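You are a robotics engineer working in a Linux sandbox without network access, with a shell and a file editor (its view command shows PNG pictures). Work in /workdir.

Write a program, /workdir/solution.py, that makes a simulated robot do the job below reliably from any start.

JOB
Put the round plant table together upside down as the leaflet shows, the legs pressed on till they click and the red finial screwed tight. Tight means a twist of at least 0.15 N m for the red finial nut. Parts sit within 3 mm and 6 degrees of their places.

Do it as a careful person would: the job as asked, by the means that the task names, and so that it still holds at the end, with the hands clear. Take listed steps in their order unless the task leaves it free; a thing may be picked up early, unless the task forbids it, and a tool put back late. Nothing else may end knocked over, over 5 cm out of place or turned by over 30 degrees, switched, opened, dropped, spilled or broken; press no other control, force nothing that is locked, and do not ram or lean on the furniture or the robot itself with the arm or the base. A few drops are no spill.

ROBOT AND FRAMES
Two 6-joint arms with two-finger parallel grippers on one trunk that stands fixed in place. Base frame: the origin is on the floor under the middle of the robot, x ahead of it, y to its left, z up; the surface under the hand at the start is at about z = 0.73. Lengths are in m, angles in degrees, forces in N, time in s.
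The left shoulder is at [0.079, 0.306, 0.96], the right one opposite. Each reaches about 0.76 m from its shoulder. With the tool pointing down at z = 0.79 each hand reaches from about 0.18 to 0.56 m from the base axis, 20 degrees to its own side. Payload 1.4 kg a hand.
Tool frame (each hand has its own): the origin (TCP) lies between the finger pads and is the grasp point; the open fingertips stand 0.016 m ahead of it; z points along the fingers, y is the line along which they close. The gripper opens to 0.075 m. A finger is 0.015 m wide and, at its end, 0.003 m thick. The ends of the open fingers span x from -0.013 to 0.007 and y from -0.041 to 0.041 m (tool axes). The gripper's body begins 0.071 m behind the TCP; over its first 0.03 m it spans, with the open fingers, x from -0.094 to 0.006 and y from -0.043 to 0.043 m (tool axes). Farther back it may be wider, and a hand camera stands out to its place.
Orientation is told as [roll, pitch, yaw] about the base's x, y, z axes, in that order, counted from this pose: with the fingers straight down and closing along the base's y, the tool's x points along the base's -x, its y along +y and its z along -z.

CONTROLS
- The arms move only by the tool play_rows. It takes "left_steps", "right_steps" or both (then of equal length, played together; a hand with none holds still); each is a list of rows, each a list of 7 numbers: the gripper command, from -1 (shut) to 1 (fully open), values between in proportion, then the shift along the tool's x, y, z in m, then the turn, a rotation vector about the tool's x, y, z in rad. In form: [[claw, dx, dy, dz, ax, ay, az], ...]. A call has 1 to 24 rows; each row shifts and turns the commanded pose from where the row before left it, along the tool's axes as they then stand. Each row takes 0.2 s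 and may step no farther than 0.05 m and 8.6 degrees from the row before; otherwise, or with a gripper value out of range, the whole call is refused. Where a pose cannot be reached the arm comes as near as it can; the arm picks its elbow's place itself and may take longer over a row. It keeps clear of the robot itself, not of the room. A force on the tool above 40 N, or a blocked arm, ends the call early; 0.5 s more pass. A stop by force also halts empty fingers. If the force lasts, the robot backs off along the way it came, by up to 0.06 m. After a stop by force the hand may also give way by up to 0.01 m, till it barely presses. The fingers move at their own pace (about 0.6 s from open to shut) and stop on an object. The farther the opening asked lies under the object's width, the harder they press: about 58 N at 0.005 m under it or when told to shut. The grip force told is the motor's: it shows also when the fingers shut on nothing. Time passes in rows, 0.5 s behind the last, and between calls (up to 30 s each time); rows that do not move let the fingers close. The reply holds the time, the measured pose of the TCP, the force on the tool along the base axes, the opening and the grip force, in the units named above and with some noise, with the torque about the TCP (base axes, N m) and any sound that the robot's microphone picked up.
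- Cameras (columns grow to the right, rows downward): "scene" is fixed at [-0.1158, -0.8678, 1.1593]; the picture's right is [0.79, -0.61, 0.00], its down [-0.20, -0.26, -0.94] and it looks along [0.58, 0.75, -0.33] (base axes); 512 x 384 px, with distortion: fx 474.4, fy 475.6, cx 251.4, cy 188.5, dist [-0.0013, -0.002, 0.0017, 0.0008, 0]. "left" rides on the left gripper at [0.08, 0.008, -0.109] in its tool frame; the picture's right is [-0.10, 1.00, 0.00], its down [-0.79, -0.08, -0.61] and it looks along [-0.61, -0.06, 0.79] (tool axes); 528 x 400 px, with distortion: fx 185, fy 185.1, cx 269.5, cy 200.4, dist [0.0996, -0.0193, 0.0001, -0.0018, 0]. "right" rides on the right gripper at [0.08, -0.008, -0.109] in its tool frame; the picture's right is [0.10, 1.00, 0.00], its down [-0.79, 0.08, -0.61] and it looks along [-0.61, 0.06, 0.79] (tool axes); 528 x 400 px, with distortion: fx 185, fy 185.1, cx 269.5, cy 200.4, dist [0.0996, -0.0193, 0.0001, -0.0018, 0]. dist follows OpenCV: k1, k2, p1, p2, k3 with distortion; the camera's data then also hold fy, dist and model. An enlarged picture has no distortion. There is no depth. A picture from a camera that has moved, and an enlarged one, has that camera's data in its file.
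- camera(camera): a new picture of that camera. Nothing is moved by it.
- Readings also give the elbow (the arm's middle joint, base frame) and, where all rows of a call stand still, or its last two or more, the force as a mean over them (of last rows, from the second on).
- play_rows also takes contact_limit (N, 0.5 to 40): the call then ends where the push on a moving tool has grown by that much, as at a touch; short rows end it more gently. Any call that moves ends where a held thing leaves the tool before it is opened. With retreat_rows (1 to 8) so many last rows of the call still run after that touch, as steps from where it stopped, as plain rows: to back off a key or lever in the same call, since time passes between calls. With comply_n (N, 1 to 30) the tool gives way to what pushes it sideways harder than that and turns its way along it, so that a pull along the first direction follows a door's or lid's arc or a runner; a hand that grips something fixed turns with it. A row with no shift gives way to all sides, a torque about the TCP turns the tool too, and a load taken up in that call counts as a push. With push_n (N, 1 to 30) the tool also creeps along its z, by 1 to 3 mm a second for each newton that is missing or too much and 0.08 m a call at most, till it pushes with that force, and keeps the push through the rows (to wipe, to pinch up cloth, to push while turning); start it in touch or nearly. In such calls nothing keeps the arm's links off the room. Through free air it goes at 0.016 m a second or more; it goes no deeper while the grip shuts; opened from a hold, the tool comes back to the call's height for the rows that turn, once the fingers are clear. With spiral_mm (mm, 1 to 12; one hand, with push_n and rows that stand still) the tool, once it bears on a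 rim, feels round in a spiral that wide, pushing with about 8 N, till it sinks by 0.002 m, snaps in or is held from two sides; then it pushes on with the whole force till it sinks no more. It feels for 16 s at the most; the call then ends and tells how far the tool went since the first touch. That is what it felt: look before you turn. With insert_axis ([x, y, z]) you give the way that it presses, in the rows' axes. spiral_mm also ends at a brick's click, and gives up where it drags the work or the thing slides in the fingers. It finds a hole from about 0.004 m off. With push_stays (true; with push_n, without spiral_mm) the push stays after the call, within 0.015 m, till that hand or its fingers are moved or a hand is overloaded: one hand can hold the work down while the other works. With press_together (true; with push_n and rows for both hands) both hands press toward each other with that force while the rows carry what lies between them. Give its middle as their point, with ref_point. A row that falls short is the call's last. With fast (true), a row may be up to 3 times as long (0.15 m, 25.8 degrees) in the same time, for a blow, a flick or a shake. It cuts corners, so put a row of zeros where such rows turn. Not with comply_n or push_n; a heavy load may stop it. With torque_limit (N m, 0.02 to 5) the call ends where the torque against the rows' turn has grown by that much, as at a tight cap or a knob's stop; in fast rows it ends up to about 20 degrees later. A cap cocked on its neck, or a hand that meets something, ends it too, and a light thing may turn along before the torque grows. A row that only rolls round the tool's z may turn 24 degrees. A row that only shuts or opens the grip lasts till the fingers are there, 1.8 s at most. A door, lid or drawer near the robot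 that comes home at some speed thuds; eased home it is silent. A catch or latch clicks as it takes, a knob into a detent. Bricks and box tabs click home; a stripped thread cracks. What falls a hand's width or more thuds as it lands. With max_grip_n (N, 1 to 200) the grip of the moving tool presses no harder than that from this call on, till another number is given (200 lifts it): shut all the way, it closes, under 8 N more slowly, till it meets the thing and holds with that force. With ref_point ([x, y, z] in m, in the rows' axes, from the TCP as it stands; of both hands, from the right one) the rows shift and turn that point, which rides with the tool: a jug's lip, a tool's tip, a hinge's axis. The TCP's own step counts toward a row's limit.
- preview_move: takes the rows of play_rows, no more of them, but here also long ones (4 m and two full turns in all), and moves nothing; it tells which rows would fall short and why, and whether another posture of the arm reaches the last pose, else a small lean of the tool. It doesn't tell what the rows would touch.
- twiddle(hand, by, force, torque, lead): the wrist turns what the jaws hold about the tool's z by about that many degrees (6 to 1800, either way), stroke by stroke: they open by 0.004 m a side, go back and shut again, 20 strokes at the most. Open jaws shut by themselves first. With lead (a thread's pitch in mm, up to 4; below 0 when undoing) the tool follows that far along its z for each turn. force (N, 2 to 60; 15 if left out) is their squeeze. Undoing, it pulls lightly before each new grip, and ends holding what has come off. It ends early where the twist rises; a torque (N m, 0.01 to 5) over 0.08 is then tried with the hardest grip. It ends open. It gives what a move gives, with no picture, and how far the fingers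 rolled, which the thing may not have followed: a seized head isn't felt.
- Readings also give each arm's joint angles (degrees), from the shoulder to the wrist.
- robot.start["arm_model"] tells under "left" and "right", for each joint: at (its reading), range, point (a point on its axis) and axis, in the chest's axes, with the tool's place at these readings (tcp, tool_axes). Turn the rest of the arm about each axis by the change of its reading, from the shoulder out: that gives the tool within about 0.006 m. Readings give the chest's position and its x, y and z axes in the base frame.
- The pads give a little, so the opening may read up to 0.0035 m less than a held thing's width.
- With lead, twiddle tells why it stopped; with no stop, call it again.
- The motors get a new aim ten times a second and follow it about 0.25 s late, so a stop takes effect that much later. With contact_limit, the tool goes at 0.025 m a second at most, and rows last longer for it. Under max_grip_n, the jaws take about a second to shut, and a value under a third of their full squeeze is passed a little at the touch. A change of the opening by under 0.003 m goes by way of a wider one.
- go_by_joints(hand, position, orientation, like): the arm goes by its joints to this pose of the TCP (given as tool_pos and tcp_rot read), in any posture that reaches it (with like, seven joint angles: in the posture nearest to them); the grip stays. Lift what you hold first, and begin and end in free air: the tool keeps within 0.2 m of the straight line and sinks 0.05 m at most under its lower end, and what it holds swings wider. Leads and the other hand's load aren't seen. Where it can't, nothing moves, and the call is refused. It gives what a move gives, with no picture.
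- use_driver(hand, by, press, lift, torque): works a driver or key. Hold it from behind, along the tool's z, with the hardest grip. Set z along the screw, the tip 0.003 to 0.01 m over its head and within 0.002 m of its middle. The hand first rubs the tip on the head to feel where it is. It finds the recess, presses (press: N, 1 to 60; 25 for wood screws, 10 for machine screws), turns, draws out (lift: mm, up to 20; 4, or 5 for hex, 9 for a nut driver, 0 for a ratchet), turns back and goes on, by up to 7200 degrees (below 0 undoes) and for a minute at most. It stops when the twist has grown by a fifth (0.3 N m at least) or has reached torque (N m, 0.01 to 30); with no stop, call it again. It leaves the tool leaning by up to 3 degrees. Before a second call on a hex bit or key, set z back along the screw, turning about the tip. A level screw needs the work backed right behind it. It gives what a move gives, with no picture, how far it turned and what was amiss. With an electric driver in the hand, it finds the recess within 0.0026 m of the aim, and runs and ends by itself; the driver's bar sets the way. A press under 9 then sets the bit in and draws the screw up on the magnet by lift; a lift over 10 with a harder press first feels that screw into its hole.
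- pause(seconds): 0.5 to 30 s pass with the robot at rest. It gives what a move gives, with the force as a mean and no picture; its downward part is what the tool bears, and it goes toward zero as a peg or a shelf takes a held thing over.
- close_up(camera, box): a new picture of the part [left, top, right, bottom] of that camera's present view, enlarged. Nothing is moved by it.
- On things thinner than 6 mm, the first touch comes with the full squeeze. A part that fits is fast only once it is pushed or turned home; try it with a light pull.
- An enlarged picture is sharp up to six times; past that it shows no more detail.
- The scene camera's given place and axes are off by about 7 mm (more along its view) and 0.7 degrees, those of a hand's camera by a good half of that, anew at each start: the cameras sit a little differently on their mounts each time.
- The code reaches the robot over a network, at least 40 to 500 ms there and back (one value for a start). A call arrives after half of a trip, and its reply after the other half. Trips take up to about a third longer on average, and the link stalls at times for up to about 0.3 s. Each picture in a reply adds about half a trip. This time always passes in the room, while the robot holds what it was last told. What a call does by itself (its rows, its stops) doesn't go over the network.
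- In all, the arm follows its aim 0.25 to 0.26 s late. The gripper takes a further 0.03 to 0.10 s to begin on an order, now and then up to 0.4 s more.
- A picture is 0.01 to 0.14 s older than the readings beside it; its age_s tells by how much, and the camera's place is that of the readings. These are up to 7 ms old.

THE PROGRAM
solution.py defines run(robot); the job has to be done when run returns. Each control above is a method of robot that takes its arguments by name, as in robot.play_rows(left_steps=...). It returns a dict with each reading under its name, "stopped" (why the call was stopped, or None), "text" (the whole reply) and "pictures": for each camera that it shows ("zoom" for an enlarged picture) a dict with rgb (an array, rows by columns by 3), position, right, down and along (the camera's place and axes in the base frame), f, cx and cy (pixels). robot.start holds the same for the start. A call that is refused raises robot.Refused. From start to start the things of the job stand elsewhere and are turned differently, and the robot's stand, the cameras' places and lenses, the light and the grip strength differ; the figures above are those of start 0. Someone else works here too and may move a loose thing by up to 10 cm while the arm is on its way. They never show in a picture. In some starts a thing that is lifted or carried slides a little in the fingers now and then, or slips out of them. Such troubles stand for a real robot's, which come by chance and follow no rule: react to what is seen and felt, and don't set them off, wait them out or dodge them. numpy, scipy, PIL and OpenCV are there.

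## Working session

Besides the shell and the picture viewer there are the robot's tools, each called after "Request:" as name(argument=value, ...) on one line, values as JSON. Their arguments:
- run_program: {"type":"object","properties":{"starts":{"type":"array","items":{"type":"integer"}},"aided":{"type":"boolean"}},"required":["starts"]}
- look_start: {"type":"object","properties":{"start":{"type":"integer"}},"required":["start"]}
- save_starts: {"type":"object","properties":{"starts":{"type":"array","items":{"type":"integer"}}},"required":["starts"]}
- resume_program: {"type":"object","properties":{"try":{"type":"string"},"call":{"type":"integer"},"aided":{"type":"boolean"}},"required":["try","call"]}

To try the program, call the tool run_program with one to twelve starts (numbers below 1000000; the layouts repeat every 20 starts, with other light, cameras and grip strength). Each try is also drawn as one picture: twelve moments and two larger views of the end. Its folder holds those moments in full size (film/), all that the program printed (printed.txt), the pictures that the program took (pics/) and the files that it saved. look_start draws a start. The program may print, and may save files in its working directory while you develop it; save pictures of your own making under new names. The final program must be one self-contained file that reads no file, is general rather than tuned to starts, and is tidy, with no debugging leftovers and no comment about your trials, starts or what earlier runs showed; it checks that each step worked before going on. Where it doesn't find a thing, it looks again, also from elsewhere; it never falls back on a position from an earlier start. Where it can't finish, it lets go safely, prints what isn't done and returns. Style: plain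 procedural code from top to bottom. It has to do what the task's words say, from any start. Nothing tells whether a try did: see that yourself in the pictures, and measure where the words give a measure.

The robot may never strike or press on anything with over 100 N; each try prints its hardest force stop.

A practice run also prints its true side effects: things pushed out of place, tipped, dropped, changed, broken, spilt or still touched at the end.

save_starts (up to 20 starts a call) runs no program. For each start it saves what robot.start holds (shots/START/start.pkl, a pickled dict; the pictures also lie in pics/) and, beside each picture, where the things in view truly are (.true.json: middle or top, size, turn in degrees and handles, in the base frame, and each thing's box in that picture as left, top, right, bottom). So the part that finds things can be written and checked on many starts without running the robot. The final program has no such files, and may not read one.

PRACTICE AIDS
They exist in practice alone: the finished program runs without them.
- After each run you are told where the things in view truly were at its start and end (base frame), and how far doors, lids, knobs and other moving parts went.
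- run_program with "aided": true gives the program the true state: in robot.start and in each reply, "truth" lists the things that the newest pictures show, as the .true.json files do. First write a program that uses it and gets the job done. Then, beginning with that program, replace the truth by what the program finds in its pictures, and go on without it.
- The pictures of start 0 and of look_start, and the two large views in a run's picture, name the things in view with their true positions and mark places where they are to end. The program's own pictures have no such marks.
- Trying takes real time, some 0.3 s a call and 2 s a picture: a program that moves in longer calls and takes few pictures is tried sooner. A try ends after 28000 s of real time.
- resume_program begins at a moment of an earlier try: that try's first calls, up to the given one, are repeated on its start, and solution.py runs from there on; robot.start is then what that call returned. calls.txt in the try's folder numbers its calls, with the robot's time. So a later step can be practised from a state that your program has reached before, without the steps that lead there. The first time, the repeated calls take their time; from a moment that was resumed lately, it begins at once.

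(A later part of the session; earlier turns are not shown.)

```bash
cd /workdir; cat src/a_geom.py src/b_shapes.py src/c_vision.py
```

```text
"""Puts the round plant table together upside down, in the order of its leaflet.

Every part, the parts board and the hands have a solid model. Poses are found by fitting the edges of these models
to the pictures. The parts board is the reference: each picture of a hand camera tells where that hand truly is, and
this feeds a running calibration of the arm.
"""
import itertools

import cv2
import numpy as np
from scipy.sparse.csgraph import dijkstra
from scipy.spatial import ConvexHull

MM = 0.001
DEG = np.pi / 180
X, Y, Z = np.eye(3)
HANDS = ('left', 'right')


class Setback(Exception):
    """A step did not work out; the job goes on from what is seen then."""


class Stop(Setback):
    """The robot ended a move early."""


# ---------------------------------------------------------------------------------------------------------- poses

def turn(vector):
    """The rotation matrix of a rotation vector."""
    return cv2.Rodrigues(np.array(vector, float))[0]


def turn_vector(rotation):
    return cv2.Rodrigues(np.ascontiguousarray(rotation))[0].ravel()


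def pose(position=(0, 0, 0), rotation=np.eye(3)):
    T = np.eye(4)
    T[:3, :3], T[:3, 3] = rotation, position
    return T


def inverse(T):
    return np.linalg.inv(T)


def apply(T, points):
    return np.asarray(points) @ T[:3, :3].T + T[:3, 3]


def shifted(T, by):
    return pose(T[:3, 3] + by, T[:3, :3])


def nudged(T, twist):
    """T shifted by twist[:3] and turned about its own origin by twist[3:], both in the outer axes."""
    R = turn(twist[3:]) @ T[:3, :3]
    return pose(T[:3, 3] + twist[:3], 1.5 * R - 0.5 * R @ R.T @ R)


def twist_between(A, B):
    """The twist that nudges A to B."""
    return np.concatenate([B[:3, 3] - A[:3, 3], turn_vector(B[:3, :3] @ A[:3, :3].T)])


def length(vectors):
    return np.sqrt(np.sum(np.square(vectors), axis=-1))


def unit(vectors):
    return vectors / np.maximum(length(vectors), 1e-12)[..., None]


def angle_between(a, b):
    return np.arccos(np.clip(unit(a) @ unit(b), -1, 1))


def swing(a, b):
    """The least rotation that takes direction a to direction b."""
    axis = np.cross(a, b)
    if length(axis) < 1e-9:
        axis = np.cross(a, [0.3, 0.5, 0.8])
    return turn(unit(axis) * angle_between(a, b))


# --------------------------------------------------------------------------------------------------------- solids

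COLOURS = dict(bench=(205, 175, 130), felt=(125, 138, 135), beech=(200, 155, 112), pine=(205, 165, 100),
               dowel=(190, 160, 115), walnut=(72, 48, 38), cherry=(180, 105, 60), red=(145, 52, 36),
               brass=(170, 135, 60), hole=(50, 28, 16), hand=(46, 44, 42), paper=(215, 208, 200))
PAINT = {name: index for index, name in enumerate(COLOURS)}
PALETTE = np.array(list(COLOURS.values()), float)


def hull(paint, corners_mm):
    """A convex solid round the given corners."""
    corners = np.array(corners_mm, float) * MM
    planes = ConvexHull(corners).equations
    planes = planes[np.unique(planes.round(6) + 0.0, axis=0, return_index=True)[1]]
    on = np.abs(corners @ planes[:, :3].T + planes[:, 3]) < 1e-7
    edges = [corners[[i, j]] for i, j in itertools.combinations(range(len(corners)), 2) if np.sum(on[i] & on[j]) > 1]
    middle = (corners.min(0) + corners.max(0)) / 2
    return dict(paint=PAINT[paint], planes=planes, corners=corners, edges=np.array(edges), middle=middle,
                reach=length(corners - middle).max())


def box(paint, xs, ys, zs, yaw=0.0):
    return hull(paint, np.array(list(itertools.product(xs, ys, zs))) @ turn(yaw * Z).T)


def lathe(paint, profile_mm, at_mm=(0, 0)):
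    """A solid turned about an upright axis; the profile lists (radius, height) from below."""
    profile = np.array([(0, profile_mm[0][1]), *profile_mm, (0, profile_mm[-1][1])], float) * MM
    radii, heights = profile[:, 0], profile[:, 1] + 2e-6 * np.arange(len(profile))
    foot = np.array([*at_mm, 0]) * MM
    return dict(paint=PAINT[paint], radii=radii, heights=heights, slopes=np.diff(radii) / np.diff(heights), foot=foot,
                middle=foot + Z * (heights[0] + heights[-1]) / 2, reach=np.hypot(radii.max(), np.ptp(heights) / 2))


def hole(radius_mm, at_mm, height_mm):
    """The mouth of a hole, as a dark disc in a level face."""
    return lathe('hole', [(radius_mm, height_mm - 0.03), (radius_mm, height_mm + 0.03)], at_mm)


def ray_hits(solid, eye, rays):
    """Distance to a solid along each ray (inf for a miss), and the normal there."""
    each = np.arange(len(rays))
    if 'planes' in solid:
        normals, offsets = solid['planes'][:, :3], solid['planes'][:, 3]
        rate = rays @ normals.T + 1e-13
        t = -(normals @ eye + offsets) / rate
        entry = np.where(rate < 0, t, -np.inf)
        face = entry.argmax(1)
        depth = entry[each, face]
        return np.where((depth > 0) & (depth < np.where(rate > 0, t, np.inf).min(1)), depth, np.inf), normals[face]
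    lead = rays @ (solid['middle'] - eye)
    start = eye - solid['foot'] + lead[:, None] * rays
    low, high, slopes = solid['heights'][:-1], solid['heights'][1:], solid['slopes']
    radius = solid['radii'][:-1] + slopes * (start[:, 2:] - low)
    growth = slopes * rays[:, 2:]
    a = np.sum(rays[:, :2] ** 2, 1, keepdims=True) - growth ** 2 + 1e-13
    b = np.sum(start[:, :2] * rays[:, :2], 1, keepdims=True) - radius * growth
    c = np.sum(start[:, :2] ** 2, 1, keepdims=True) - radius ** 2
    square = b * b - a * c
    t = (-b - np.sqrt(np.abs(square))) / a
    z = start[:, 2:] + t * rays[:, 2:]
    t = np.where((square >= 0) & (z >= low) & (z <= high) & (t + lead[:, None] > 0), t, np.inf)
    band = t.argmin(1)
    t = t[each, band]
    outward = unit((start + np.where(np.isfinite(t), t, 0)[:, None] * rays)[:, :2])
    return t + lead, unit(np.column_stack([outward, -slopes[band]]))


def cast(bodies, eye, rays):
    """What each ray meets first: distance, normal, paint and the body's index (-1: the bench)."""
    depth, normal = np.full(len(rays), 9.0), np.tile(Z, (len(rays), 1))
    paint, owner = np.full(len(rays), PAINT['bench']), np.full(len(rays), -1)
    for index, body in enumerate(bodies):
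        R = body['T'][:3, :3]
        local_eye, local_rays = (eye - body['T'][:3, 3]) @ R, rays @ R
        for solid in body['solids']:
            to = solid['middle'] - local_eye
            tangent = to @ to - solid['reach'] ** 2
            near = np.flatnonzero(local_rays @ to > (np.sqrt(tangent) if tangent > 0 else -9))
            if len(near):
                t, n = ray_hits(solid, local_eye, local_rays[near])
                first = t < depth[near]
                near = near[first]
                depth[near], normal[near], paint[near], owner[near] = t[first], n[first] @ R.T, solid['paint'], index
    return depth, normal, paint, owner


def solid_distance(solid, points):
    """About how far points lie outside a solid; below zero inside."""
    if 'planes' in solid:
        return (points @ solid['planes'][:, :3].T + solid['planes'][:, 3]).max(-1)
    heights, z = solid['heights'], points[..., 2]
    side = length((points - solid['foot'])[..., :2]) - np.interp(z, heights[1:-1], solid['radii'][1:-1])
    ends = np.maximum(heights[0] - z, z - heights[-1])
    return np.where((side > 0) & (ends > 0), np.hypot(side, ends), np.maximum(side, ends))


def along_lines(lines, spacing):
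    """Evenly spaced points on line segments, with their directions."""
    spans = lines[:, 1] - lines[:, 0]
    counts = np.round(length(spans) / spacing + 0.2).astype(int)
    which = np.repeat(np.arange(len(lines)), counts)
    share = (np.arange(len(which)) - np.repeat(np.cumsum(counts) - counts, counts) + 0.5) / counts[which]
    return lines[which, 0] + share[:, None] * spans[which], unit(spans)[which]


def ring(radius, height, angles):
    return np.stack(np.broadcast_arrays(radius * np.cos(angles), radius * np.sin(angles), height), -1)


def solid_edges(solid, eye, spacing):
    """Points and directions on all creases of a solid and on its outline as seen from eye."""
    if 'planes' in solid:
        return along_lines(solid['edges'], spacing)
    radii, heights, eye = solid['radii'], solid['heights'], eye - solid['foot']
    cosine = (radii[:-1] + solid['slopes'] * (eye[2] - heights[:-1])) / (length(eye[:2]) + 1e-9)
    bands = np.tile(np.flatnonzero(np.abs(cosine) < 1), 2)
    angles = np.arctan2(eye[1], eye[0]) + np.arccos(cosine[bands]) * np.repeat([1, -1], len(bands) // 2)
    found = [along_lines(np.stack([ring(radii[bands + k], heights[bands + k], angles) for k in (0, 1)], 1), spacing)]
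    bends = np.abs(np.diff(np.arctan2(np.diff(heights), np.diff(radii))))
    for k in np.flatnonzero(bends > 15 * DEG) + 1:
        angles = np.linspace(0, 2 * np.pi, max(8, int(2 * np.pi * radii[k] / spacing)), endpoint=False)
        found.append((ring(radii[k], heights[k], angles), ring(1.0, 0.0, angles + np.pi / 2)))
    return np.vstack([points for points, _ in found]) + solid['foot'], np.vstack([ways for _, ways in found])


# ------------------------------------------------------------------------------------------ the kit and the hands

BENCH_Z = 0.73
BOARD_HEIGHT = 9 * MM
CORNERS = [(60, 60), (-60, 60), (-60, -60), (60, -60)]
RAIL_DOWELS = [at for a in (-28, 28) for b in (-60, 60) for at in ((a, b), (b, a))]
LEG_PEGS = [(85, y) for y in (169, 231, 293, 355)]
TENON_SPAN = 60 * np.sqrt(2)
STRETCHER_ARMS = [box('cherry', (side * 12.5, side * 99), (-12, 12), (0, 12)) for side in (-1, 1)] + [
    hole(5.2, (side * TENON_SPAN, 0), z) for side in (-1, 1) for z in (0, 12)]

SOLIDS = dict(
    board=[box('pine', (-149.8, 149.8), (-400, 400), (0, 8)), box('felt', (-149.8, 149.8), (-400, 400), (8, 9))]
    + [box('pine', (121, 130.6), (-15.7, 15.7), (9, 17), yaw * DEG) for yaw in (45, 135, 225, 315)]
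    + [box('pine', (x - 3.9, x + 3.9), (y - 19.9, y + 19.9), (9, 14))
       for x in (34.2, 56.4, 94.2, 116.4) for y in (-204.4, -325.8)]
    + [box('pine', (x - 11.8, x + 11.8), (y - 4.8, y + 4.8), (9, 16.8)) for x in (-100, -35) for y in (-210, -320)]
    + [lathe('dowel', [(4.4, 9), (4.4, 21)], at) for at in LEG_PEGS],
    top=[lathe('beech', [(113, 0), (120, 3), (120, 10), (113, 16)])]
    + [lathe('dowel', [(4.9, 16), (4.9, 30.3), (3.6, 32)], at) for at in CORNERS]
    + [lathe('dowel', [(2.9, 16), (2.9, 24.6), (1.9, 26)], at) for at in RAIL_DOWELS],
    rail=[box('walnut', (-45.5, 45.5), (-6.5, 6.5), (0, 30)), hole(3.5, (-28, 0), 0), hole(3.5, (28, 0), 0)],
    leg=[lathe('beech', [(13.4, 0), (13.5, 34), (10, 37), (10, 40), (13.4, 44), (13.5, 47), (10.5, 51), (13, 64),
                         (12.5, 80), (9, 121), (12, 126), (12, 135)]),
         lathe('beech', [(4.5, 135), (4.5, 154.2), (2.7, 156)]), hole(5.3, (0, 0), 0)],
    lower=STRETCHER_ARMS + [box('cherry', (-12.5, 12.5), (-12, 12), (0, 6)),
                            lathe('brass', [(2.9, 6), (2.9, 18), (2.1, 19)])],
    upper=STRETCHER_ARMS + [box('cherry', (-12.5, 12.5), (-12, 12), (6, 12)), hole(3.7, (0, 0), 6),
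                            hole(3.7, (0, 0), 12)],
    nut=[lathe('red', [(10.5, 0), (12.5, 2), (12.5, 12), (9, 16), (4, 18)]), hole(3.6, (0, 0), 0)],
    foot=[lathe('walnut', [(10, 0), (14, 4.4), (14, 14.4), (11, 19.6)]), hole(4.9, (0, 0), 0)])


LEAFLET = [hull('paper', [(x + back, y, z) for x, z in ((0, 0), (152, 263)) for back in (0, 3) for y in (-214, 214)])]
EASEL = [hull('paper', [(x, y, z) for x, z in ((0, 0), (152, 263), (165, 263), (165, 0)) for y in (-214, 214)])]
STAND = [box('hand', (-100, 162), (-430, 430), (782, 850))]


def finger(side):
    """One finger, with its pad in the plane y = 0 of the tool, from slices of (z, back x, inner y, outer y)."""
    slices = [(15.5, -6.2, -0.2, 2.6), (-10.9, -28.6, 0.7, 7.5), (-40, -55, 2.6, 19.8), (-52, -92, 3.4, 24.8),
              (-68, -92, 3.4, 24.8)]
    return [hull('hand', [(x, side * y, z) for z, back, *ys in pair for x in (back, 6.5) for y in ys])
            for pair in zip(slices, slices[1:])]


def surface_points(solids, spacing):
    """Points all over the surface of these solids, corners and edges first."""
    points = []
    for solid in solids:
        if 'planes' in solid:
            points += [solid['corners'], along_lines(solid['edges'], spacing / 2)[0]]
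            steps = np.linspace(0, 1, 2 + int(4 * solid['reach'] / spacing))
            shares = np.array([(a, b, 1 - a - b) for a in steps for b in steps if a + b <= 1])
            points += list(shares @ solid['corners'][ConvexHull(solid['corners']).simplices])
        else:
            profile = np.column_stack([solid['radii'], solid['heights']])
            for radius, height in [*profile, *along_lines(np.stack([profile[:-1], profile[1:]], 1), spacing)[0]]:
                angles = np.linspace(0, 2 * np.pi, 4 + int(10 * radius / spacing), endpoint=False)
                points.append(solid['foot'] + ring(radius, height, angles))
    points, kept = np.vstack(points), []
    while len(points):
        kept.append(points[0])
        points = points[length(points - points[0]) > 0.75 * spacing]
    return np.array(kept)


FINGERS = {side: finger(side) for side in (-1, 1)}
PALM = [box('hand', (-93, 6), (-42, 42), (-88, -62)), box('hand', (-92, -70), (-15, 15), (-108, -88)),
        lathe('hand', [(29, -198), (29, -88)], (-44, 0))]
CAMERA_BOOM = [lathe('hand', [(11, -139), (19, -125), (19, -119), (11, -105)], (85, 0)),
               box('hand', (-15, 70), (-6, 6), (-128, -117))]
FINGER_POINTS = {side: np.vstack([solids[0]['corners'], surface_points(solids[:1], 6 * MM),
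                                  surface_points(solids[1:], 13 * MM)]) for side, solids in FINGERS.items()}
PALM_POINTS = surface_points(PALM, 20 * MM)
BOOM_POINTS = surface_points(CAMERA_BOOM, 13 * MM)
POINTS = {kind: surface_points([s for s in solids if s['paint'] != PAINT['hole']], 8 * MM)
          for kind, solids in SOLIDS.items() if kind not in ('board', 'top')}
POINTS['top'] = ring(0.12, np.array([[0], [0.014]]), np.arange(0, 360, 10) * DEG).reshape(-1, 3)
MIDDLES = {kind: (points[:, 2].max() / 2) * Z for kind, points in POINTS.items()}
KIT = dict(rail=4, leg=4, lower=1, upper=1, nut=1, foot=4)
MATERIALS = dict(rail='walnut', leg='beech', lower='cherry', upper='cherry', nut='red', foot='walnut')
ROUND = ('leg', 'nut', 'foot')

# Which of its own axes a loose part may have pointing up.
UPS = dict(rail=(Z, Y, X, -Y, -X, -Z), leg=(Z, X), lower=(Z, Y, -Y, -Z), upper=(Z, Y, -Y, -Z), nut=(Z, X, -Z),
           foot=(Z, X, -Z))


def make_body(kind, T, **more):
    return dict(kind=kind, solids=SOLIDS[kind], T=T, **more)


def middle_of(part):
    return apply(part['T'], MIDDLES[part['kind']])


def points_of(part):
    return apply(part['T'], POINTS[part['kind']])


def resting_pose(kind, up, yaw):
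    """The pose of a part that rests on the plane z = 0 with its middle over the origin."""
    R = turn(yaw * Z) @ (turn(np.pi * X) if up[2] < 0 else swing(up, Z))
    return pose(-R @ MIDDLES[kind] - ((POINTS[kind] - MIDDLES[kind]) @ up).min() * Z, R)


def hand_bodies(T, opening):
    fingers = [dict(solids=FINGERS[side], T=T @ pose(side * opening / 2 * Y)) for side in (-1, 1)]
    return fingers + [dict(solids=PALM, T=T)]


# ------------------------------------------------------------------------------------------------------- pictures

def make_view(picture):
    """A picture with its lens and the pose T of its camera (x right, y down, z along)."""
    axes = np.column_stack([picture['right'], picture['down'], picture['along']])
    return dict(T=pose(picture['position'], turn(turn_vector(axes))), rgb=np.asarray(picture['rgb'], np.float32),
                f=np.array([picture['f'], picture.get('fy', picture['f'])]), dist=picture.get('dist', np.zeros(5)),
                centre=np.array([picture['cx'], picture['cy']]), size=np.array(picture['rgb'].shape[1::-1]))


def distort(view, ideal):
    k1, k2, p1, p2, k3 = view['dist']
    a, b = ideal[..., 0], ideal[..., 1]
    r2 = np.minimum(a * a + b * b, 4.0)
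    scale = 1 + r2 * (k1 + r2 * (k2 + r2 * k3))
    return np.stack([a * scale + 2 * p1 * a * b + p2 * (r2 + 2 * a * a),
                     b * scale + 2 * p2 * a * b + p1 * (r2 + 2 * b * b)], -1)


def project(view, points):
    local = (points - view['T'][:3, 3]) @ view['T'][:3, :3]
    ideal = np.clip(local[..., :2] / np.maximum(local[..., 2:], 1e-6), -9, 9)
    return view['centre'] + view['f'] * distort(view, ideal)


def pixel_rays(view, pixels):
    seen = ideal = (pixels - view['centre']) / view['f']
    for _ in range(8):
        ideal = ideal + 0.85 * (seen - distort(view, ideal))
    return unit(np.concatenate([ideal, np.ones_like(ideal[..., :1])], -1)) @ view['T'][:3, :3].T


def in_frame(view, pixels, margin=0):
    return np.all((pixels >= margin) & (pixels <= view['size'] - 1 - margin), -1)


def resolution(view, points):
    """Pixels per millimetre at these points."""
    return view['f'][0] * MM / length(points - view['T'][:3, 3])


def in_sight(view, points, bodies):
    """Which points are in the picture and not hidden by the bodies or the hands."""
    rays = points - view['T'][:3, 3]
    depth = cast(bodies + view['hands'], view['T'][:3, 3], unit(rays))[0]
    return in_frame(view, project(view, points), 3) & (depth > length(rays) - 4 * MM)


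def sample(view, pixels):
    """The colours at a two-dimensional array of pixels."""
    return cv2.remap(view['rgb'], pixels.astype(np.float32), None, cv2.INTER_CUBIC, borderMode=cv2.BORDER_REPLICATE)


CONTRAST = np.array([[1 / 3, 1 / 3, 1 / 3], [2, 0, -2], [2, -3, 0]])


def visible_edges(view, bodies, others, spacing):
    """The edges that the bodies should show: points, pixels, normals in the picture, paint on either side."""
    eye, points, ways = view['T'][:3, 3], [], []
    for body in bodies:
        local_eye = apply(inverse(body['T']), eye)
        for solid in body['solids']:
            at, way = solid_edges(solid, local_eye, spacing * length(solid['middle'] - local_eye) / view['f'][0])
            points.append(apply(body['T'], at))
            ways.append(way @ body['T'][:3, :3].T)
    points, ways = np.vstack(points), np.vstack(ways)
    across = np.cross(ways, unit(points - eye))
    keep = in_frame(view, project(view, points), 4) & (length(across) > 0.3)
    points, ways, across = points[keep], ways[keep], unit(across[keep])
    rays = unit(np.vstack([points - 0.04 * MM * across, points + 0.04 * MM * across]) - eye)
    depth, normal, paint, _ = (a.reshape(2, len(points), *a.shape[1:]) for a in cast(bodies + others, eye, rays))
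    outline = (paint[0] != paint[1]) | (np.abs(depth[0] - depth[1]) > 3 * MM)
    keep = (depth.min(0) > length(points - eye) - 1.5 * MM) & (outline | (np.sum(normal[0] * normal[1], 1) < 0.8))
    keep &= depth.min(0) < length(points - eye) + 1.5 * MM
    points, ways, across = points[keep], ways[keep], across[keep]
    pixels = project(view, points)
    slopes = np.stack([project(view, points + 1e-5 * axis) - pixels for axis in (X, Y, Z)], -1) / 1e-5
    normals = unit(np.einsum('nij,nj->ni', slopes, ways)) @ [[0, 1], [-1, 0]]
    normals *= np.sign(np.einsum('ni,nij,nj->n', normals, slopes, across))[:, None]
    return dict(points=points, pixels=pixels, normals=normals, slopes=np.einsum('ni,nij->nj', normals, slopes),
                paint=paint.T[keep], outline=outline[keep])


def edge_candidates(view, edges, reach):
    """For each expected edge, the offsets (px) and strengths of the likeliest real edges within reach of it."""
    step = max(0.5, reach / 24)
    offsets = np.arange(-np.ceil(reach / step) - 3, np.ceil(reach / step) + 4) * step
    line = edges['pixels'][:, None] + offsets[:, None] * edges['normals'][:, None]
    beside = (edges['normals'] @ [[0, 1], [-1, 0]])[:, None]
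    colours = sum(sample(view, line + k * beside) for k in (-1.5, -0.5, 0.5, 1.5)) / 4
    change = (colours[:, 4:] + 2 * colours[:, 3:-1] - 2 * colours[:, 1:-3] - colours[:, :-4]) @ CONTRAST.T / 4
    expected = (PALETTE[edges['paint'][:, 1]] - PALETTE[edges['paint'][:, 0]]) @ CONTRAST.T
    plain = length(expected)[:, None]
    score = np.maximum(np.einsum('nsc,nc->ns', change, unit(expected)) * (plain > 60),
                       np.abs(change[..., 0]) * np.interp(plain, (70, 95), (1, 0)))
    score = score / (colours.mean((1, 2))[:, None] + 30)
    before, here, after = score[:, :-2], score[:, 1:-1], score[:, 2:]
    peaks = np.where((here > before) & (here >= after) & in_frame(view, line[:, 3:-3], 1), here, 0)
    exact = offsets[3:-3] + step * (before - after) / np.minimum(2 * (before - 2 * here + after), -1e-9)
    best = np.argsort(-peaks, 1)[:, :4]
    peaks = np.take_along_axis(peaks, best, 1)
    strength = np.clip((peaks - 0.015) / 0.05, 0, 1) * peaks / np.maximum(peaks[:, :1], 1e-9)
    return np.where(strength > 0, np.take_along_axis(exact, best, 1), 0), strength


def match_edges(rates, offsets, strength, weight, reach, information, pull):
    """The change of the unknowns that lays the expected edges on real ones, by soft matches that grow ever sharper.

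    rates tells how each edge moves (px) with each unknown; information and pull are the prior. Also returned are the
    information won and how well each edge was met (0 to 1).
    """
    change = np.zeros(rates.shape[1])
    for share in np.linspace(0, 1.25, 11):
        width = (reach / 2) ** max(1 - share, 0) * np.maximum(0.8, reach / 12) ** min(share, 1)
        misses = offsets - (rates @ change)[:, None]
        likely = strength * np.exp(-0.5 * (misses / width[:, None]) ** 2)
        likely /= likely.sum(1, keepdims=True) + 0.08
        met = likely.sum(1)
        sure = weight / (0.6 * width) ** 2
        won = rates.T @ (rates * (sure * met)[:, None])
        change = np.linalg.solve(information + won, information @ pull + rates.T @ (sure * (likely * offsets).sum(1)))
    return change, won, met


def spread(shift, tilt):
    """The information matrix of a pose that is known to these standard deviations."""
    return np.diag(1 / np.concatenate([np.broadcast_to(shift, 3), np.broadcast_to(tilt, 3)]) ** 2)


def fit_pose(views, bodies, others, prior, information, reaches, start=None):
    """Moves the bodies, which ride on the frame prior, till their edges lie on those in the views.

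    Returns that frame's new pose T, the information won, and the share and number of outline points that met a real edge.
    """
    T, local = prior if start is None else start, inverse(prior)
    for reach in reaches:
        moved = [dict(body, T=T @ local @ body['T']) for body in bodies]
        parts = []
        for view in views:
            edges = visible_edges(view, moved, others + view.get('hands', []), 4 + reach / 4)
            if len(edges['points']):
                rates = np.hstack([edges['slopes'], np.cross(edges['points'] - T[:3, 3], edges['slopes'])])
                weight = np.where(edges['outline'], 1.0, 0.5) * min(0.5, 40 / len(rates))
                parts.append((rates, *edge_candidates(view, edges, reach), weight, np.full(len(rates), float(reach)),
                              edges['outline']))
        if not parts:
            return dict(T=T, won=np.zeros((6, 6)), share=0.0, count=0)
        *data, outline = (np.concatenate(column) for column in zip(*parts))
        change, won, met = match_edges(*data, information, twist_between(T, prior))
        T = nudged(T, change)
    count = met[outline].sum()
    return dict(T=T, won=won, share=count / max(outline.sum(), 1), count=count)
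```

```bash
cd /workdir; cat src/d_arm.py
```

```text
# ----------------------------------------------------------------------------------------------- the arms' model

JOINT_AXES = (2, 1, 1, 1, 2, 0)
LINKS = np.array([(0, 0, 0), (0.02, 0, 0), (0, 0, 0.264), (0.245, 0, 0.06), (0.074, 0, 0), (0, 0, 0)])
TOOL = pose((0.1661, 0, -0.0438), turn(90 * DEG * Y))
LOWEST = np.array([-110, -60, -62, -85, -80, -114]) * DEG
HIGHEST = np.array([110, 114, 78, 85, 80, 114]) * DEG
LEVERS = np.array([0.45, 0.45, 0.4, 0.25, 0.18, 0.1])
FRICTION = np.array([0.2, 0.8, 0.55, 0.5, 0.6, 0.35]) * DEG
JERKS = np.array([0.04, 0.12, 0.15, 0.12, 0.1, 0.08]) * DEG
STIFFNESS = np.array([80.0, 80.0, 80.0, 10.0, 10.0, 10.0])
FULL_OPENING = 0.075

# An arm's errors, six numbers each: joint offsets, sag per N m, backlash, the base's pose, the tool's pose, and a
# rest that holds only near the present posture.
ERROR_GUESS = np.array([[0] * 6, [0, 0.08, 0.18, 0.45, 0.4, 0], [-0.15, -0.05, -0.04, -0.04, -0.08, -0.05],
                        [0] * 6, [0] * 6, [0] * 6]) * DEG
ERROR_SPREAD = np.array([[1.6 * DEG] * 6, np.array([0.01, 0.07, 0.13, 0.25, 0.3, 0.3]) * DEG, [0.05 * DEG] * 6,
                         [8 * MM] * 3 + [DEG] * 3, [3 * MM] * 3 + [0.5 * DEG] * 3, [0.7 * MM] * 3 + [0.15 * DEG] * 3])


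def joint_frames(arm, angles):
    """The frames behind each joint, and the tool's, for any number of postures."""
    frames = [np.broadcast_to(pose(arm['base']), angles.shape[:-1] + (4, 4))]
    for joint, axis in enumerate(JOINT_AXES):
        step = np.tile(pose(LINKS[joint]), angles.shape[:-1] + (1, 1))
        a, b = (axis + 1) % 3, (axis + 2) % 3
        step[..., a, a] = step[..., b, b] = np.cos(angles[..., joint])
        step[..., b, a] = np.sin(angles[..., joint])
        step[..., a, b] = -step[..., b, a]
        frames.append(frames[-1] @ step)
    return frames[1:] + [frames[-1] @ TOOL]


def jacobian(frames, point):
    """How a point on the tool shifts and turns with each joint."""
    axes = np.stack([frame[..., :3, axis] for frame, axis in zip(frames, JOINT_AXES)], -2)
    origins = np.stack([frame[..., :3, 3] for frame in frames[:6]], -2)
    return np.concatenate([np.cross(axes, point[..., None, :] - origins), axes], -1).swapaxes(-1, -2)


def joint_errors(arm, angles):
    frames = joint_frames(arm, angles)
    weights = [(1, LINKS[2] / 2, 13.0), (2, LINKS[3] / 2, 9.0), (3, LINKS[4] * 0.7, 4.5), (4, 0.06 * X, 10.0)]
    torque = sum(-weight * jacobian(frames, (frames[link] @ [*at, 1])[..., :3])[..., 2, :] * (np.arange(6) <= link)
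                 for link, at, weight in weights)
    return arm['errors'][0] + arm['errors'][1] * torque + arm['errors'][2] * arm['lash']


def mountings(arm):
    """The true poses of an arm's base and tool, each counted from where the readings have it."""
    pivot = pose(arm['base'] + [0.3, 0, -0.15])
    return nudged(pivot, arm['errors'][3]) @ inverse(pivot), nudged(np.eye(4), arm['errors'][4] + arm['errors'][5])


def hand_pose(arm, angles=None):
    """Where the hand truly is at these joint readings."""
    angles = arm['angles'] if angles is None else angles
    base, tool = mountings(arm)
    return base @ joint_frames(arm, angles + joint_errors(arm, angles))[-1] @ tool


def posture_for(arm, T):
    """The joint readings that truly bring the hand to T (one pose or many); NaN where it is too far."""
    base, tool = mountings(arm)
    wrist = inverse(base) @ T @ inverse(TOOL @ tool)
    x, y, z = np.moveaxis(wrist[..., :3, 3] - arm['base'], -1, 0)
    heading = np.arctan2(y, x)
    cos, sin = np.cos(heading)[..., None], np.sin(heading)[..., None]
    ahead, aside = cos * wrist[..., 0, :3] + sin * wrist[..., 1, :3], cos * wrist[..., 1, :3] - sin * wrist[..., 0, :3]
    pitch = np.arctan2(-wrist[..., 2, 0], ahead[..., 0])
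    out, up = np.hypot(x, y) - LINKS[1, 0] - LINKS[4, 0] * np.cos(pitch), z + LINKS[4, 0] * np.sin(pitch)
    upper, fore, span = LINKS[2, 2], length(LINKS[3]), np.hypot(out, up)
    cosine = (upper ** 2 + span ** 2 - fore ** 2) / (2 * upper * span)
    shoulder = np.pi / 2 - np.arctan2(up, out) - np.arccos(np.where(np.abs(cosine) < 1, cosine, np.nan))
    slope = np.arctan2(LINKS[3, 2], LINKS[3, 0]) - np.arctan2(up - upper * np.cos(shoulder),
                                                              out - upper * np.sin(shoulder))
    angles = np.stack([heading, shoulder, slope - shoulder, pitch - slope, np.arcsin(np.clip(aside[..., 0], -1, 1)),
                       np.arctan2(-aside[..., 2], aside[..., 1])], -1)
    return angles - joint_errors(arm, angles - arm['errors'][0])


def room_in_joints(angles):
    """How far postures are from the nearest joint limit; below zero beyond it."""
    return np.nan_to_num(np.minimum(angles - LOWEST, HIGHEST - angles), nan=-1.0).min(-1)


def error_rates(arm):
    """How the hand's true pose changes with each of the arm's errors."""
    here, steps = hand_pose(arm), np.eye(36).reshape(36, 6, 6) * 0.002
    return np.column_stack([twist_between(here, hand_pose(dict(arm, errors=arm['errors'] + step))) / 0.002
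                            for step in steps])


def learn_errors(arm, rates, T, won):
    """Takes it into the arm's calibration that a picture, with the information won, put the hand at T."""
    before = rates @ arm['doubt'] @ rates.T
    gain = arm['doubt'] @ rates.T @ np.linalg.inv(before)
    for _ in range(2):
        arm['errors'] = arm['errors'] + (gain @ twist_between(hand_pose(arm), T)).reshape(6, 6)
    doubt = arm['doubt'] - gain @ (before - np.linalg.inv(np.linalg.inv(before) + won)) @ gain.T
    arm['doubt'] = (doubt + doubt.T) / 2


def fade_rest(arm, kept):
    """Forgets a share of that part of the calibration which holds only for one posture."""
    arm['errors'][5] *= kept
    arm['doubt'][30:] *= kept
    arm['doubt'][:, 30:] *= kept
    arm['doubt'][30:, 30:] += (1 - kept ** 2) * np.diag(ERROR_SPREAD[5] ** 2)


def read_arm(arm, reply):
    """Takes over an arm's readings; its joint angles are refined by the tool's pose, which is told more finely."""
    name = arm['name']
    roll, pitch, yaw = np.array(reply[name + '_tcp_rot']) * DEG
    arm['read'] = pose(reply[name + '_tool_pos'], turn(yaw * Z) @ turn(pitch * Y) @ turn(roll * X) @ turn(np.pi * Y))
    angles = (np.delete(reply[name + '_joint angles'], 2) - [0, 0, 90, 0, 90, 0]) * arm['signs'] * DEG
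    frames = joint_frames(arm, angles)
    scale = np.repeat([12.0, 1.0], 3)
    rates = jacobian(frames, frames[-1][:3, 3]) * scale[:, None]
    angles += np.linalg.solve(rates.T @ rates + np.eye(6), rates.T @ (scale * twist_between(frames[-1], arm['read'])))
    moved = angles - arm.get('angles', angles)
    arm['lash'] = np.clip(arm['lash'] + moved / (0.15 * DEG), -1, 1)
    fade_rest(arm, np.exp(-length(moved) / 0.4))
    arm.update(angles=angles, moved=moved, opening=reply[name + '_opening'], squeeze=reply[name + '_grip_force'],
               force=np.array(reply[name + '_wrist_force']), torque=np.array(reply[name + '_ft_torque']))


def make_arm(start, name):
    side = 1 if name == 'left' else -1
    base = np.array([*start['arm_model'][name]['point'][0][:2], 0]) + start['chest position']
    arm = dict(name=name, side=side, base=base, signs=np.array([-side, 1, 1, 1, side, -side]), lash=np.zeros(6),
               errors=ERROR_GUESS.copy(), doubt=np.diag(ERROR_SPREAD.ravel() ** 2), claw=1.0, held=None,
               leads=np.array([-FRICTION, FRICTION]))
    read_arm(arm, start)
    arm.update(aim=arm['angles'], mount=inverse(arm['read']) @ make_view(start['pictures'][name])['T'])
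    learn_errors(arm, error_rates(arm), arm['read'], spread(5 * MM, 5 * DEG))
    return arm


# ------------------------------------------------------------------------------------------- keeping clear of things

def other_arm(world, arm):
    return world['arms'][HANDS[arm['name'] == 'left']]


LIMBS = [lathe('hand', [(36, -30), (36, 295)]), hull('hand', [(x, y, z + x / 4) for x in (-35, 280) for y in (-36, 36)
                                                              for z in (-36, 50)]),
         box('hand', (0, 105), (-36, 36), (-32, 95))]


def arm_bodies(arm, angles=None):
    """An arm as an obstacle, with its hand, its camera and what it holds."""
    angles = arm['angles'] if angles is None else angles
    T, frames = hand_pose(arm, angles), joint_frames(arm, angles)
    bodies = hand_bodies(T, arm['opening']) + [dict(solids=CAMERA_BOOM, T=T @ pose(arm['side'] * 8 * MM * Y))]
    bodies += [dict(solids=[limb], T=frame) for limb, frame in zip(LIMBS, frames[1:4])]
    return bodies + ([dict(arm['held'], T=T @ arm['grip'])] if arm['held'] else [])


def resting_parts(world):
    return [part for part in world['parts'] if not any(arm['held'] is part for arm in world['arms'].values())]


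def without(bodies, *left_out):
    return [body for body in bodies if not any(body is other for other in left_out)]


def scenery(world):
    return [world['board'], world['top']] + world['fixtures'] + resting_parts(world)


def obstacles(world, arm):
    return scenery(world) + world['unknown'] + [dict(body, berth=0.02) for body in arm_bodies(other_arm(world, arm))]


def distances(bodies, points, floor=BENCH_Z):
    """The distance of each point from the bench and from the bodies less their berth, up to 0.07 m."""
    flat = points.reshape(-1, 3)
    least = np.minimum(flat[:, 2] - floor, 0.07)
    for body in bodies:
        middles = np.array([solid['middle'] for solid in body['solids']])
        reach = max(length(solid['middle'] - middles.mean(0)) + solid['reach'] for solid in body['solids'])
        near = np.flatnonzero(length(flat - apply(body['T'], middles.mean(0))) < reach + 0.07)
        local = apply(inverse(body['T']), flat[near])
        for solid in body['solids'] if len(near) else []:
            close = np.abs(local[:, 2] - solid['middle'][2]) < solid['reach'] + 0.03
            found = solid_distance(solid, local[close]) - body.get('berth', 0)
            least[near[close]] = np.minimum(least[near[close]], found)
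    return least.reshape(points.shape[:-1])


def hand_points(arm, opening):
    fingers = [FINGER_POINTS[side] + side * opening / 2 * Y for side in (-1, 1)]
    return np.vstack(fingers + [PALM_POINTS, BOOM_POINTS + arm['side'] * 8 * MM * Y])


def carried_points(arm):
    """The hand as it is now, with what it holds, in the tool's frame."""
    held = [apply(arm['grip'], POINTS[arm['held']['kind']])] if arm['held'] else []
    return np.vstack([hand_points(arm, arm['opening'])] + held)


def spread_out(poses, points):
    return points @ poses[:, :3, :3].swapaxes(1, 2) + poses[:, None, :3, 3]


def clearance(arm, postures, points, bodies):
    """For each posture, how far the tool's points, the wrist and the forearm stay from the bodies."""
    frames = joint_frames(arm, postures)
    bones = np.concatenate([spread_out(frames[2], np.linspace(0.3, 1, 5)[:, None] * LINKS[3]),
                            spread_out(frames[3], np.array([(0.074, 0, 0.06), (0.04, 0, 0.04)]))], 1)
    found = distances(bodies, np.concatenate([bones, spread_out(hand_pose(arm, postures), points)], 1))
    # The robot keeps off its own stand by its readings, so these have to be clear of it as well.
    as_read = distances([dict(solids=STAND, T=np.eye(4), berth=7 * MM)], spread_out(frames[-1], points), floor=0)
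    return np.minimum(found[:, :bones.shape[1]].min(1) - 0.038, np.minimum(found.min(1), as_read.min(1)))


def between(start, goal, step):
    count = max(2, int(length((goal - start) * LEVERS) / step) + 2)
    return start + np.linspace(0, 1, count)[:, None] * (goal - start)


def find_path(world, arm, goal):
    """Postures that lead to the goal well clear of everything: the shortest way through ever wider samples."""
    start, points, bodies = arm['angles'], carried_points(arm), obstacles(world, arm)
    ends = np.array([start, goal])
    at_ends = clearance(arm, ends, points, bodies)

    def free(postures, margin):
        away = length((postures[:, None] - ends) * LEVERS)
        needed = np.minimum(margin, (at_ends - 1.5 * MM + 0.1 * away).min(1))
        return clearance(arm, postures, points, bodies) >= needed

    random = np.random.default_rng(0)
    for count, scatter, margin in ((0, 0, 0.018), (40, 0.04, 0.018), (60, 0.09, 0.016), (100, 0.16, 0.010)):
        samples = start + random.uniform(-0.2, 1.2, (count, 1)).clip(0, 1) * (goal - start)
        samples += (random.normal(size=(count, 6)) * [0.6, 1, 1, 0.5, 0.3, 0.3] - [0, 0.8, 0.5, 0, 0, 0]) * scatter / LEVERS
        nodes = np.vstack([ends, samples.clip(LOWEST, HIGHEST)])
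        nodes = nodes[free(nodes, margin)]
        costs, cleared = length((nodes[:, None] - nodes) * LEVERS) + 0.02, set()
        for _ in range(count + 1):
            total, previous = dijkstra(costs, indices=1, return_predecessors=True)
            if np.isinf(total[0]):
                break
            way = [0]
            while way[-1] != 1:
                way.append(previous[way[-1]])
            for a, b in zip(way, way[1:]):
                if (a, b) not in cleared and not free(between(nodes[a], nodes[b], 0.015), margin).all():
                    costs[a, b] = costs[b, a] = np.inf
                    break
                cleared.add((a, b))
            else:
                return list(nodes[way[1:]])
    raise Setback('no clear way for the %s arm' % arm['name'])


# ------------------------------------------------------------------------------------------------ moving the arms

def take_reply(world, reply):
    for arm in world['arms'].values():
        read_arm(arm, reply)
        if arm['held'] and 'snap' in reply['text']:
            arm['held']['clicked'] = True
    return reply


def reset_aim(world, arm):
    """Makes the arm's commanded pose known, by ordering it to where it stands."""
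    R = arm['read'][:3, :3] @ turn(np.pi * Y)
    angles = np.array([np.arctan2(R[2, 1], R[2, 2]), -np.arcsin(R[2, 0]), np.arctan2(R[1, 0], R[0, 0])]) / DEG
    like = np.insert(arm['angles'] * arm['signs'] / DEG + [0, 0, 90, 0, 90, 0], 2, 0)
    arm['aim'] = arm['angles']
    take_reply(world, world['robot'].go_by_joints(hand=arm['name'], position=arm['read'][:3, 3].tolist(),
                                                  orientation=angles.tolist(), like=like.tolist()))


def play(world, arm, aims, opening=None, pace=0.04, **options):
    """Leads the motors' aim through these postures, at up to pace metres a row."""
    if opening is not None:
        arm['claw'] = float(np.clip(2 * opening / FULL_OPENING - 1, -1, 1))
    steps = []
    for start, goal in zip([arm['aim'], *aims], aims):
        fine = joint_frames(arm, start + np.linspace(0, 1, 9)[:, None] * (goal - start))[-1]
        twists = np.array([twist_between(a, b) for a, b in zip(fine, fine[1:])])
        count = 1 + int(8 * max(length(twists[:, :3]).max(), length(twists[:, 3:]).max() * 0.31) / pace)
        steps += [start + (goal - start) * (k + 1) / count for k in range(count)]
    for first in range(0, len(steps), 24):
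        batch = steps[first:first + 24]
        poses = joint_frames(arm, np.array([arm['aim'], *batch]))[-1]
        rows = [[arm['claw'], *twist_between(np.eye(4), step).tolist()] for step in inverse(poses[:-1]) @ poses[1:]]
        reply = take_reply(world, world['robot'].play_rows(**{arm['name'] + '_steps': rows}, **options))
        arm['aim'] = batch[-1]
        stopped = reply['stopped'] or 'out of reach' * ('out of reach' in reply['text'])
        if stopped:
            reset_aim(world, arm)
        if arm['held'] and arm['opening'] < 4 * MM:
            lost, arm['held'] = arm['held'], None
            forget(world, lost)
            raise Setback('the %s slipped out of the fingers' % lost['kind'])
        if stopped:
            raise Stop('the %s arm was %s' % (arm['name'], stopped))


def led_aims(arm, postures):
    """Aims for going through these postures: they lead each joint by what its friction holds back."""
    aims, lead = [], 0.7 * (arm['aim'] - arm['angles']).clip(*arm['leads']) + 0.3 * arm['leads'].mean(0)
    for start, goal in zip([arm['angles'], *postures], postures):
        lead = np.where(np.abs(goal - start) > 0.02 * DEG, np.where(goal > start, arm['leads'][1], arm['leads'][0]), lead)
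        aims.append(goal + lead)
    return np.array(aims)


def follow(world, arm, postures, opening=None, pace=0.04):
    """Moves through these postures in free air, and learns by how much the aim has to lead each joint either way."""
    play(world, arm, led_aims(arm, postures), opening, pace)
    lead = (arm['aim'] - arm['angles']).clip(-2 * FRICTION, 2 * FRICTION)
    for row, way in enumerate((-1, 1)):
        tried = way * lead > np.minimum(way * arm['leads'][row] - 0.01 * DEG, np.where(way * arm['moved'] > 0.1 * DEG, 0, 1))
        arm['leads'][row] += 0.5 * tried * (lead - arm['leads'][row])


def travel(world, arm, goal, opening=None):
    follow(world, arm, find_path(world, arm, goal) + [goal], opening)


def reach(arm, T):
    posture = posture_for(arm, T)
    if room_in_joints(posture) < -0.5 * DEG:
        raise Setback('out of the %s arm\'s reach' % arm['name'])
    return posture


def glide(world, arm, T, opening=None, pace=0.015):
    """Moves the hand along a straight line."""
    start = hand_pose(arm)
    twist = twist_between(start, T)
    shares = [*np.linspace(0, 1, 2 + int(length(twist[:3]) / 0.02))[1:], 1]
    follow(world, arm, [reach(arm, nudged(start, share * twist)) for share in shares], opening, pace)


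def home_in(world, arm, T, points, tolerance_mm, steps, way=-Z):
    """Inches the hand towards T till these points of the tool are within the tolerance (across a way down, in height).

    A joint never moves without a little jerk, so each step moves only the joints that are worth it.
    """
    across, height = np.array(tolerance_mm) * MM
    scale = np.diag([1 / across, 1 / across, 1 / height]) @ (np.eye(3) + np.outer(way + Z, Z))

    def miss(angles):
        hand = hand_pose(arm, angles)
        off = (apply(T, points) - apply(hand, points)) @ scale.T / np.sqrt(len(points))
        return np.concatenate([off.ravel(), twist_between(hand, T)[3:] * 0.02 / across])

    for step in range(steps + 1):
        now = miss(arm['angles'])
        note('  home', step, apply(hand_pose(arm), points[0]) - apply(T, points[0]), length(now), (arm['angles'] - posture_for(arm, T))[None] / DEG)  # DEV
        if length(now) < 1 or step == steps:
            return length(now)
        rates = np.column_stack([now - miss(arm['angles'] + 0.001 * joint) for joint in np.eye(6)]) / 0.001
        moves = [np.linalg.pinv(rates * used) @ now * used for used in itertools.product((0, 1), repeat=6) if any(used)]
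        move = min(moves, key=lambda move: np.sum((now - rates @ move) ** 2) + np.sum((rates * JERKS * (move != 0)) ** 2))
        follow(world, arm, [arm['angles'] + move])


def bear(world, arm, postures, forces, point, pace=0.02, **options):
    """Moves through the postures while a point of the tool bears on what it touches with these forces.

    The joints are springs, so a force is had by leading the aim beyond the posture.
    """
    frames = joint_frames(arm, np.array(postures))
    rates = jacobian(frames, spread_out(frames[-1], point[None])[:, 0])[:, :3]
    torques = np.einsum('ni,nij->nj', np.broadcast_to(forces, (len(postures), 3)), rates)
    play(world, arm, led_aims(arm, postures) + torques / STIFFNESS, pace=pace, **options)


def set_fingers(world, arm, opening):
    play(world, arm, [arm['aim']], opening)


def ease(world, arm, opening=None):
    """Takes the load off the joints, and then opens the fingers if that is asked."""
    play(world, arm, [arm['angles'] + arm['leads'].mean(0)], pace=0.02)
    if opening:
        set_fingers(world, arm, opening)
```

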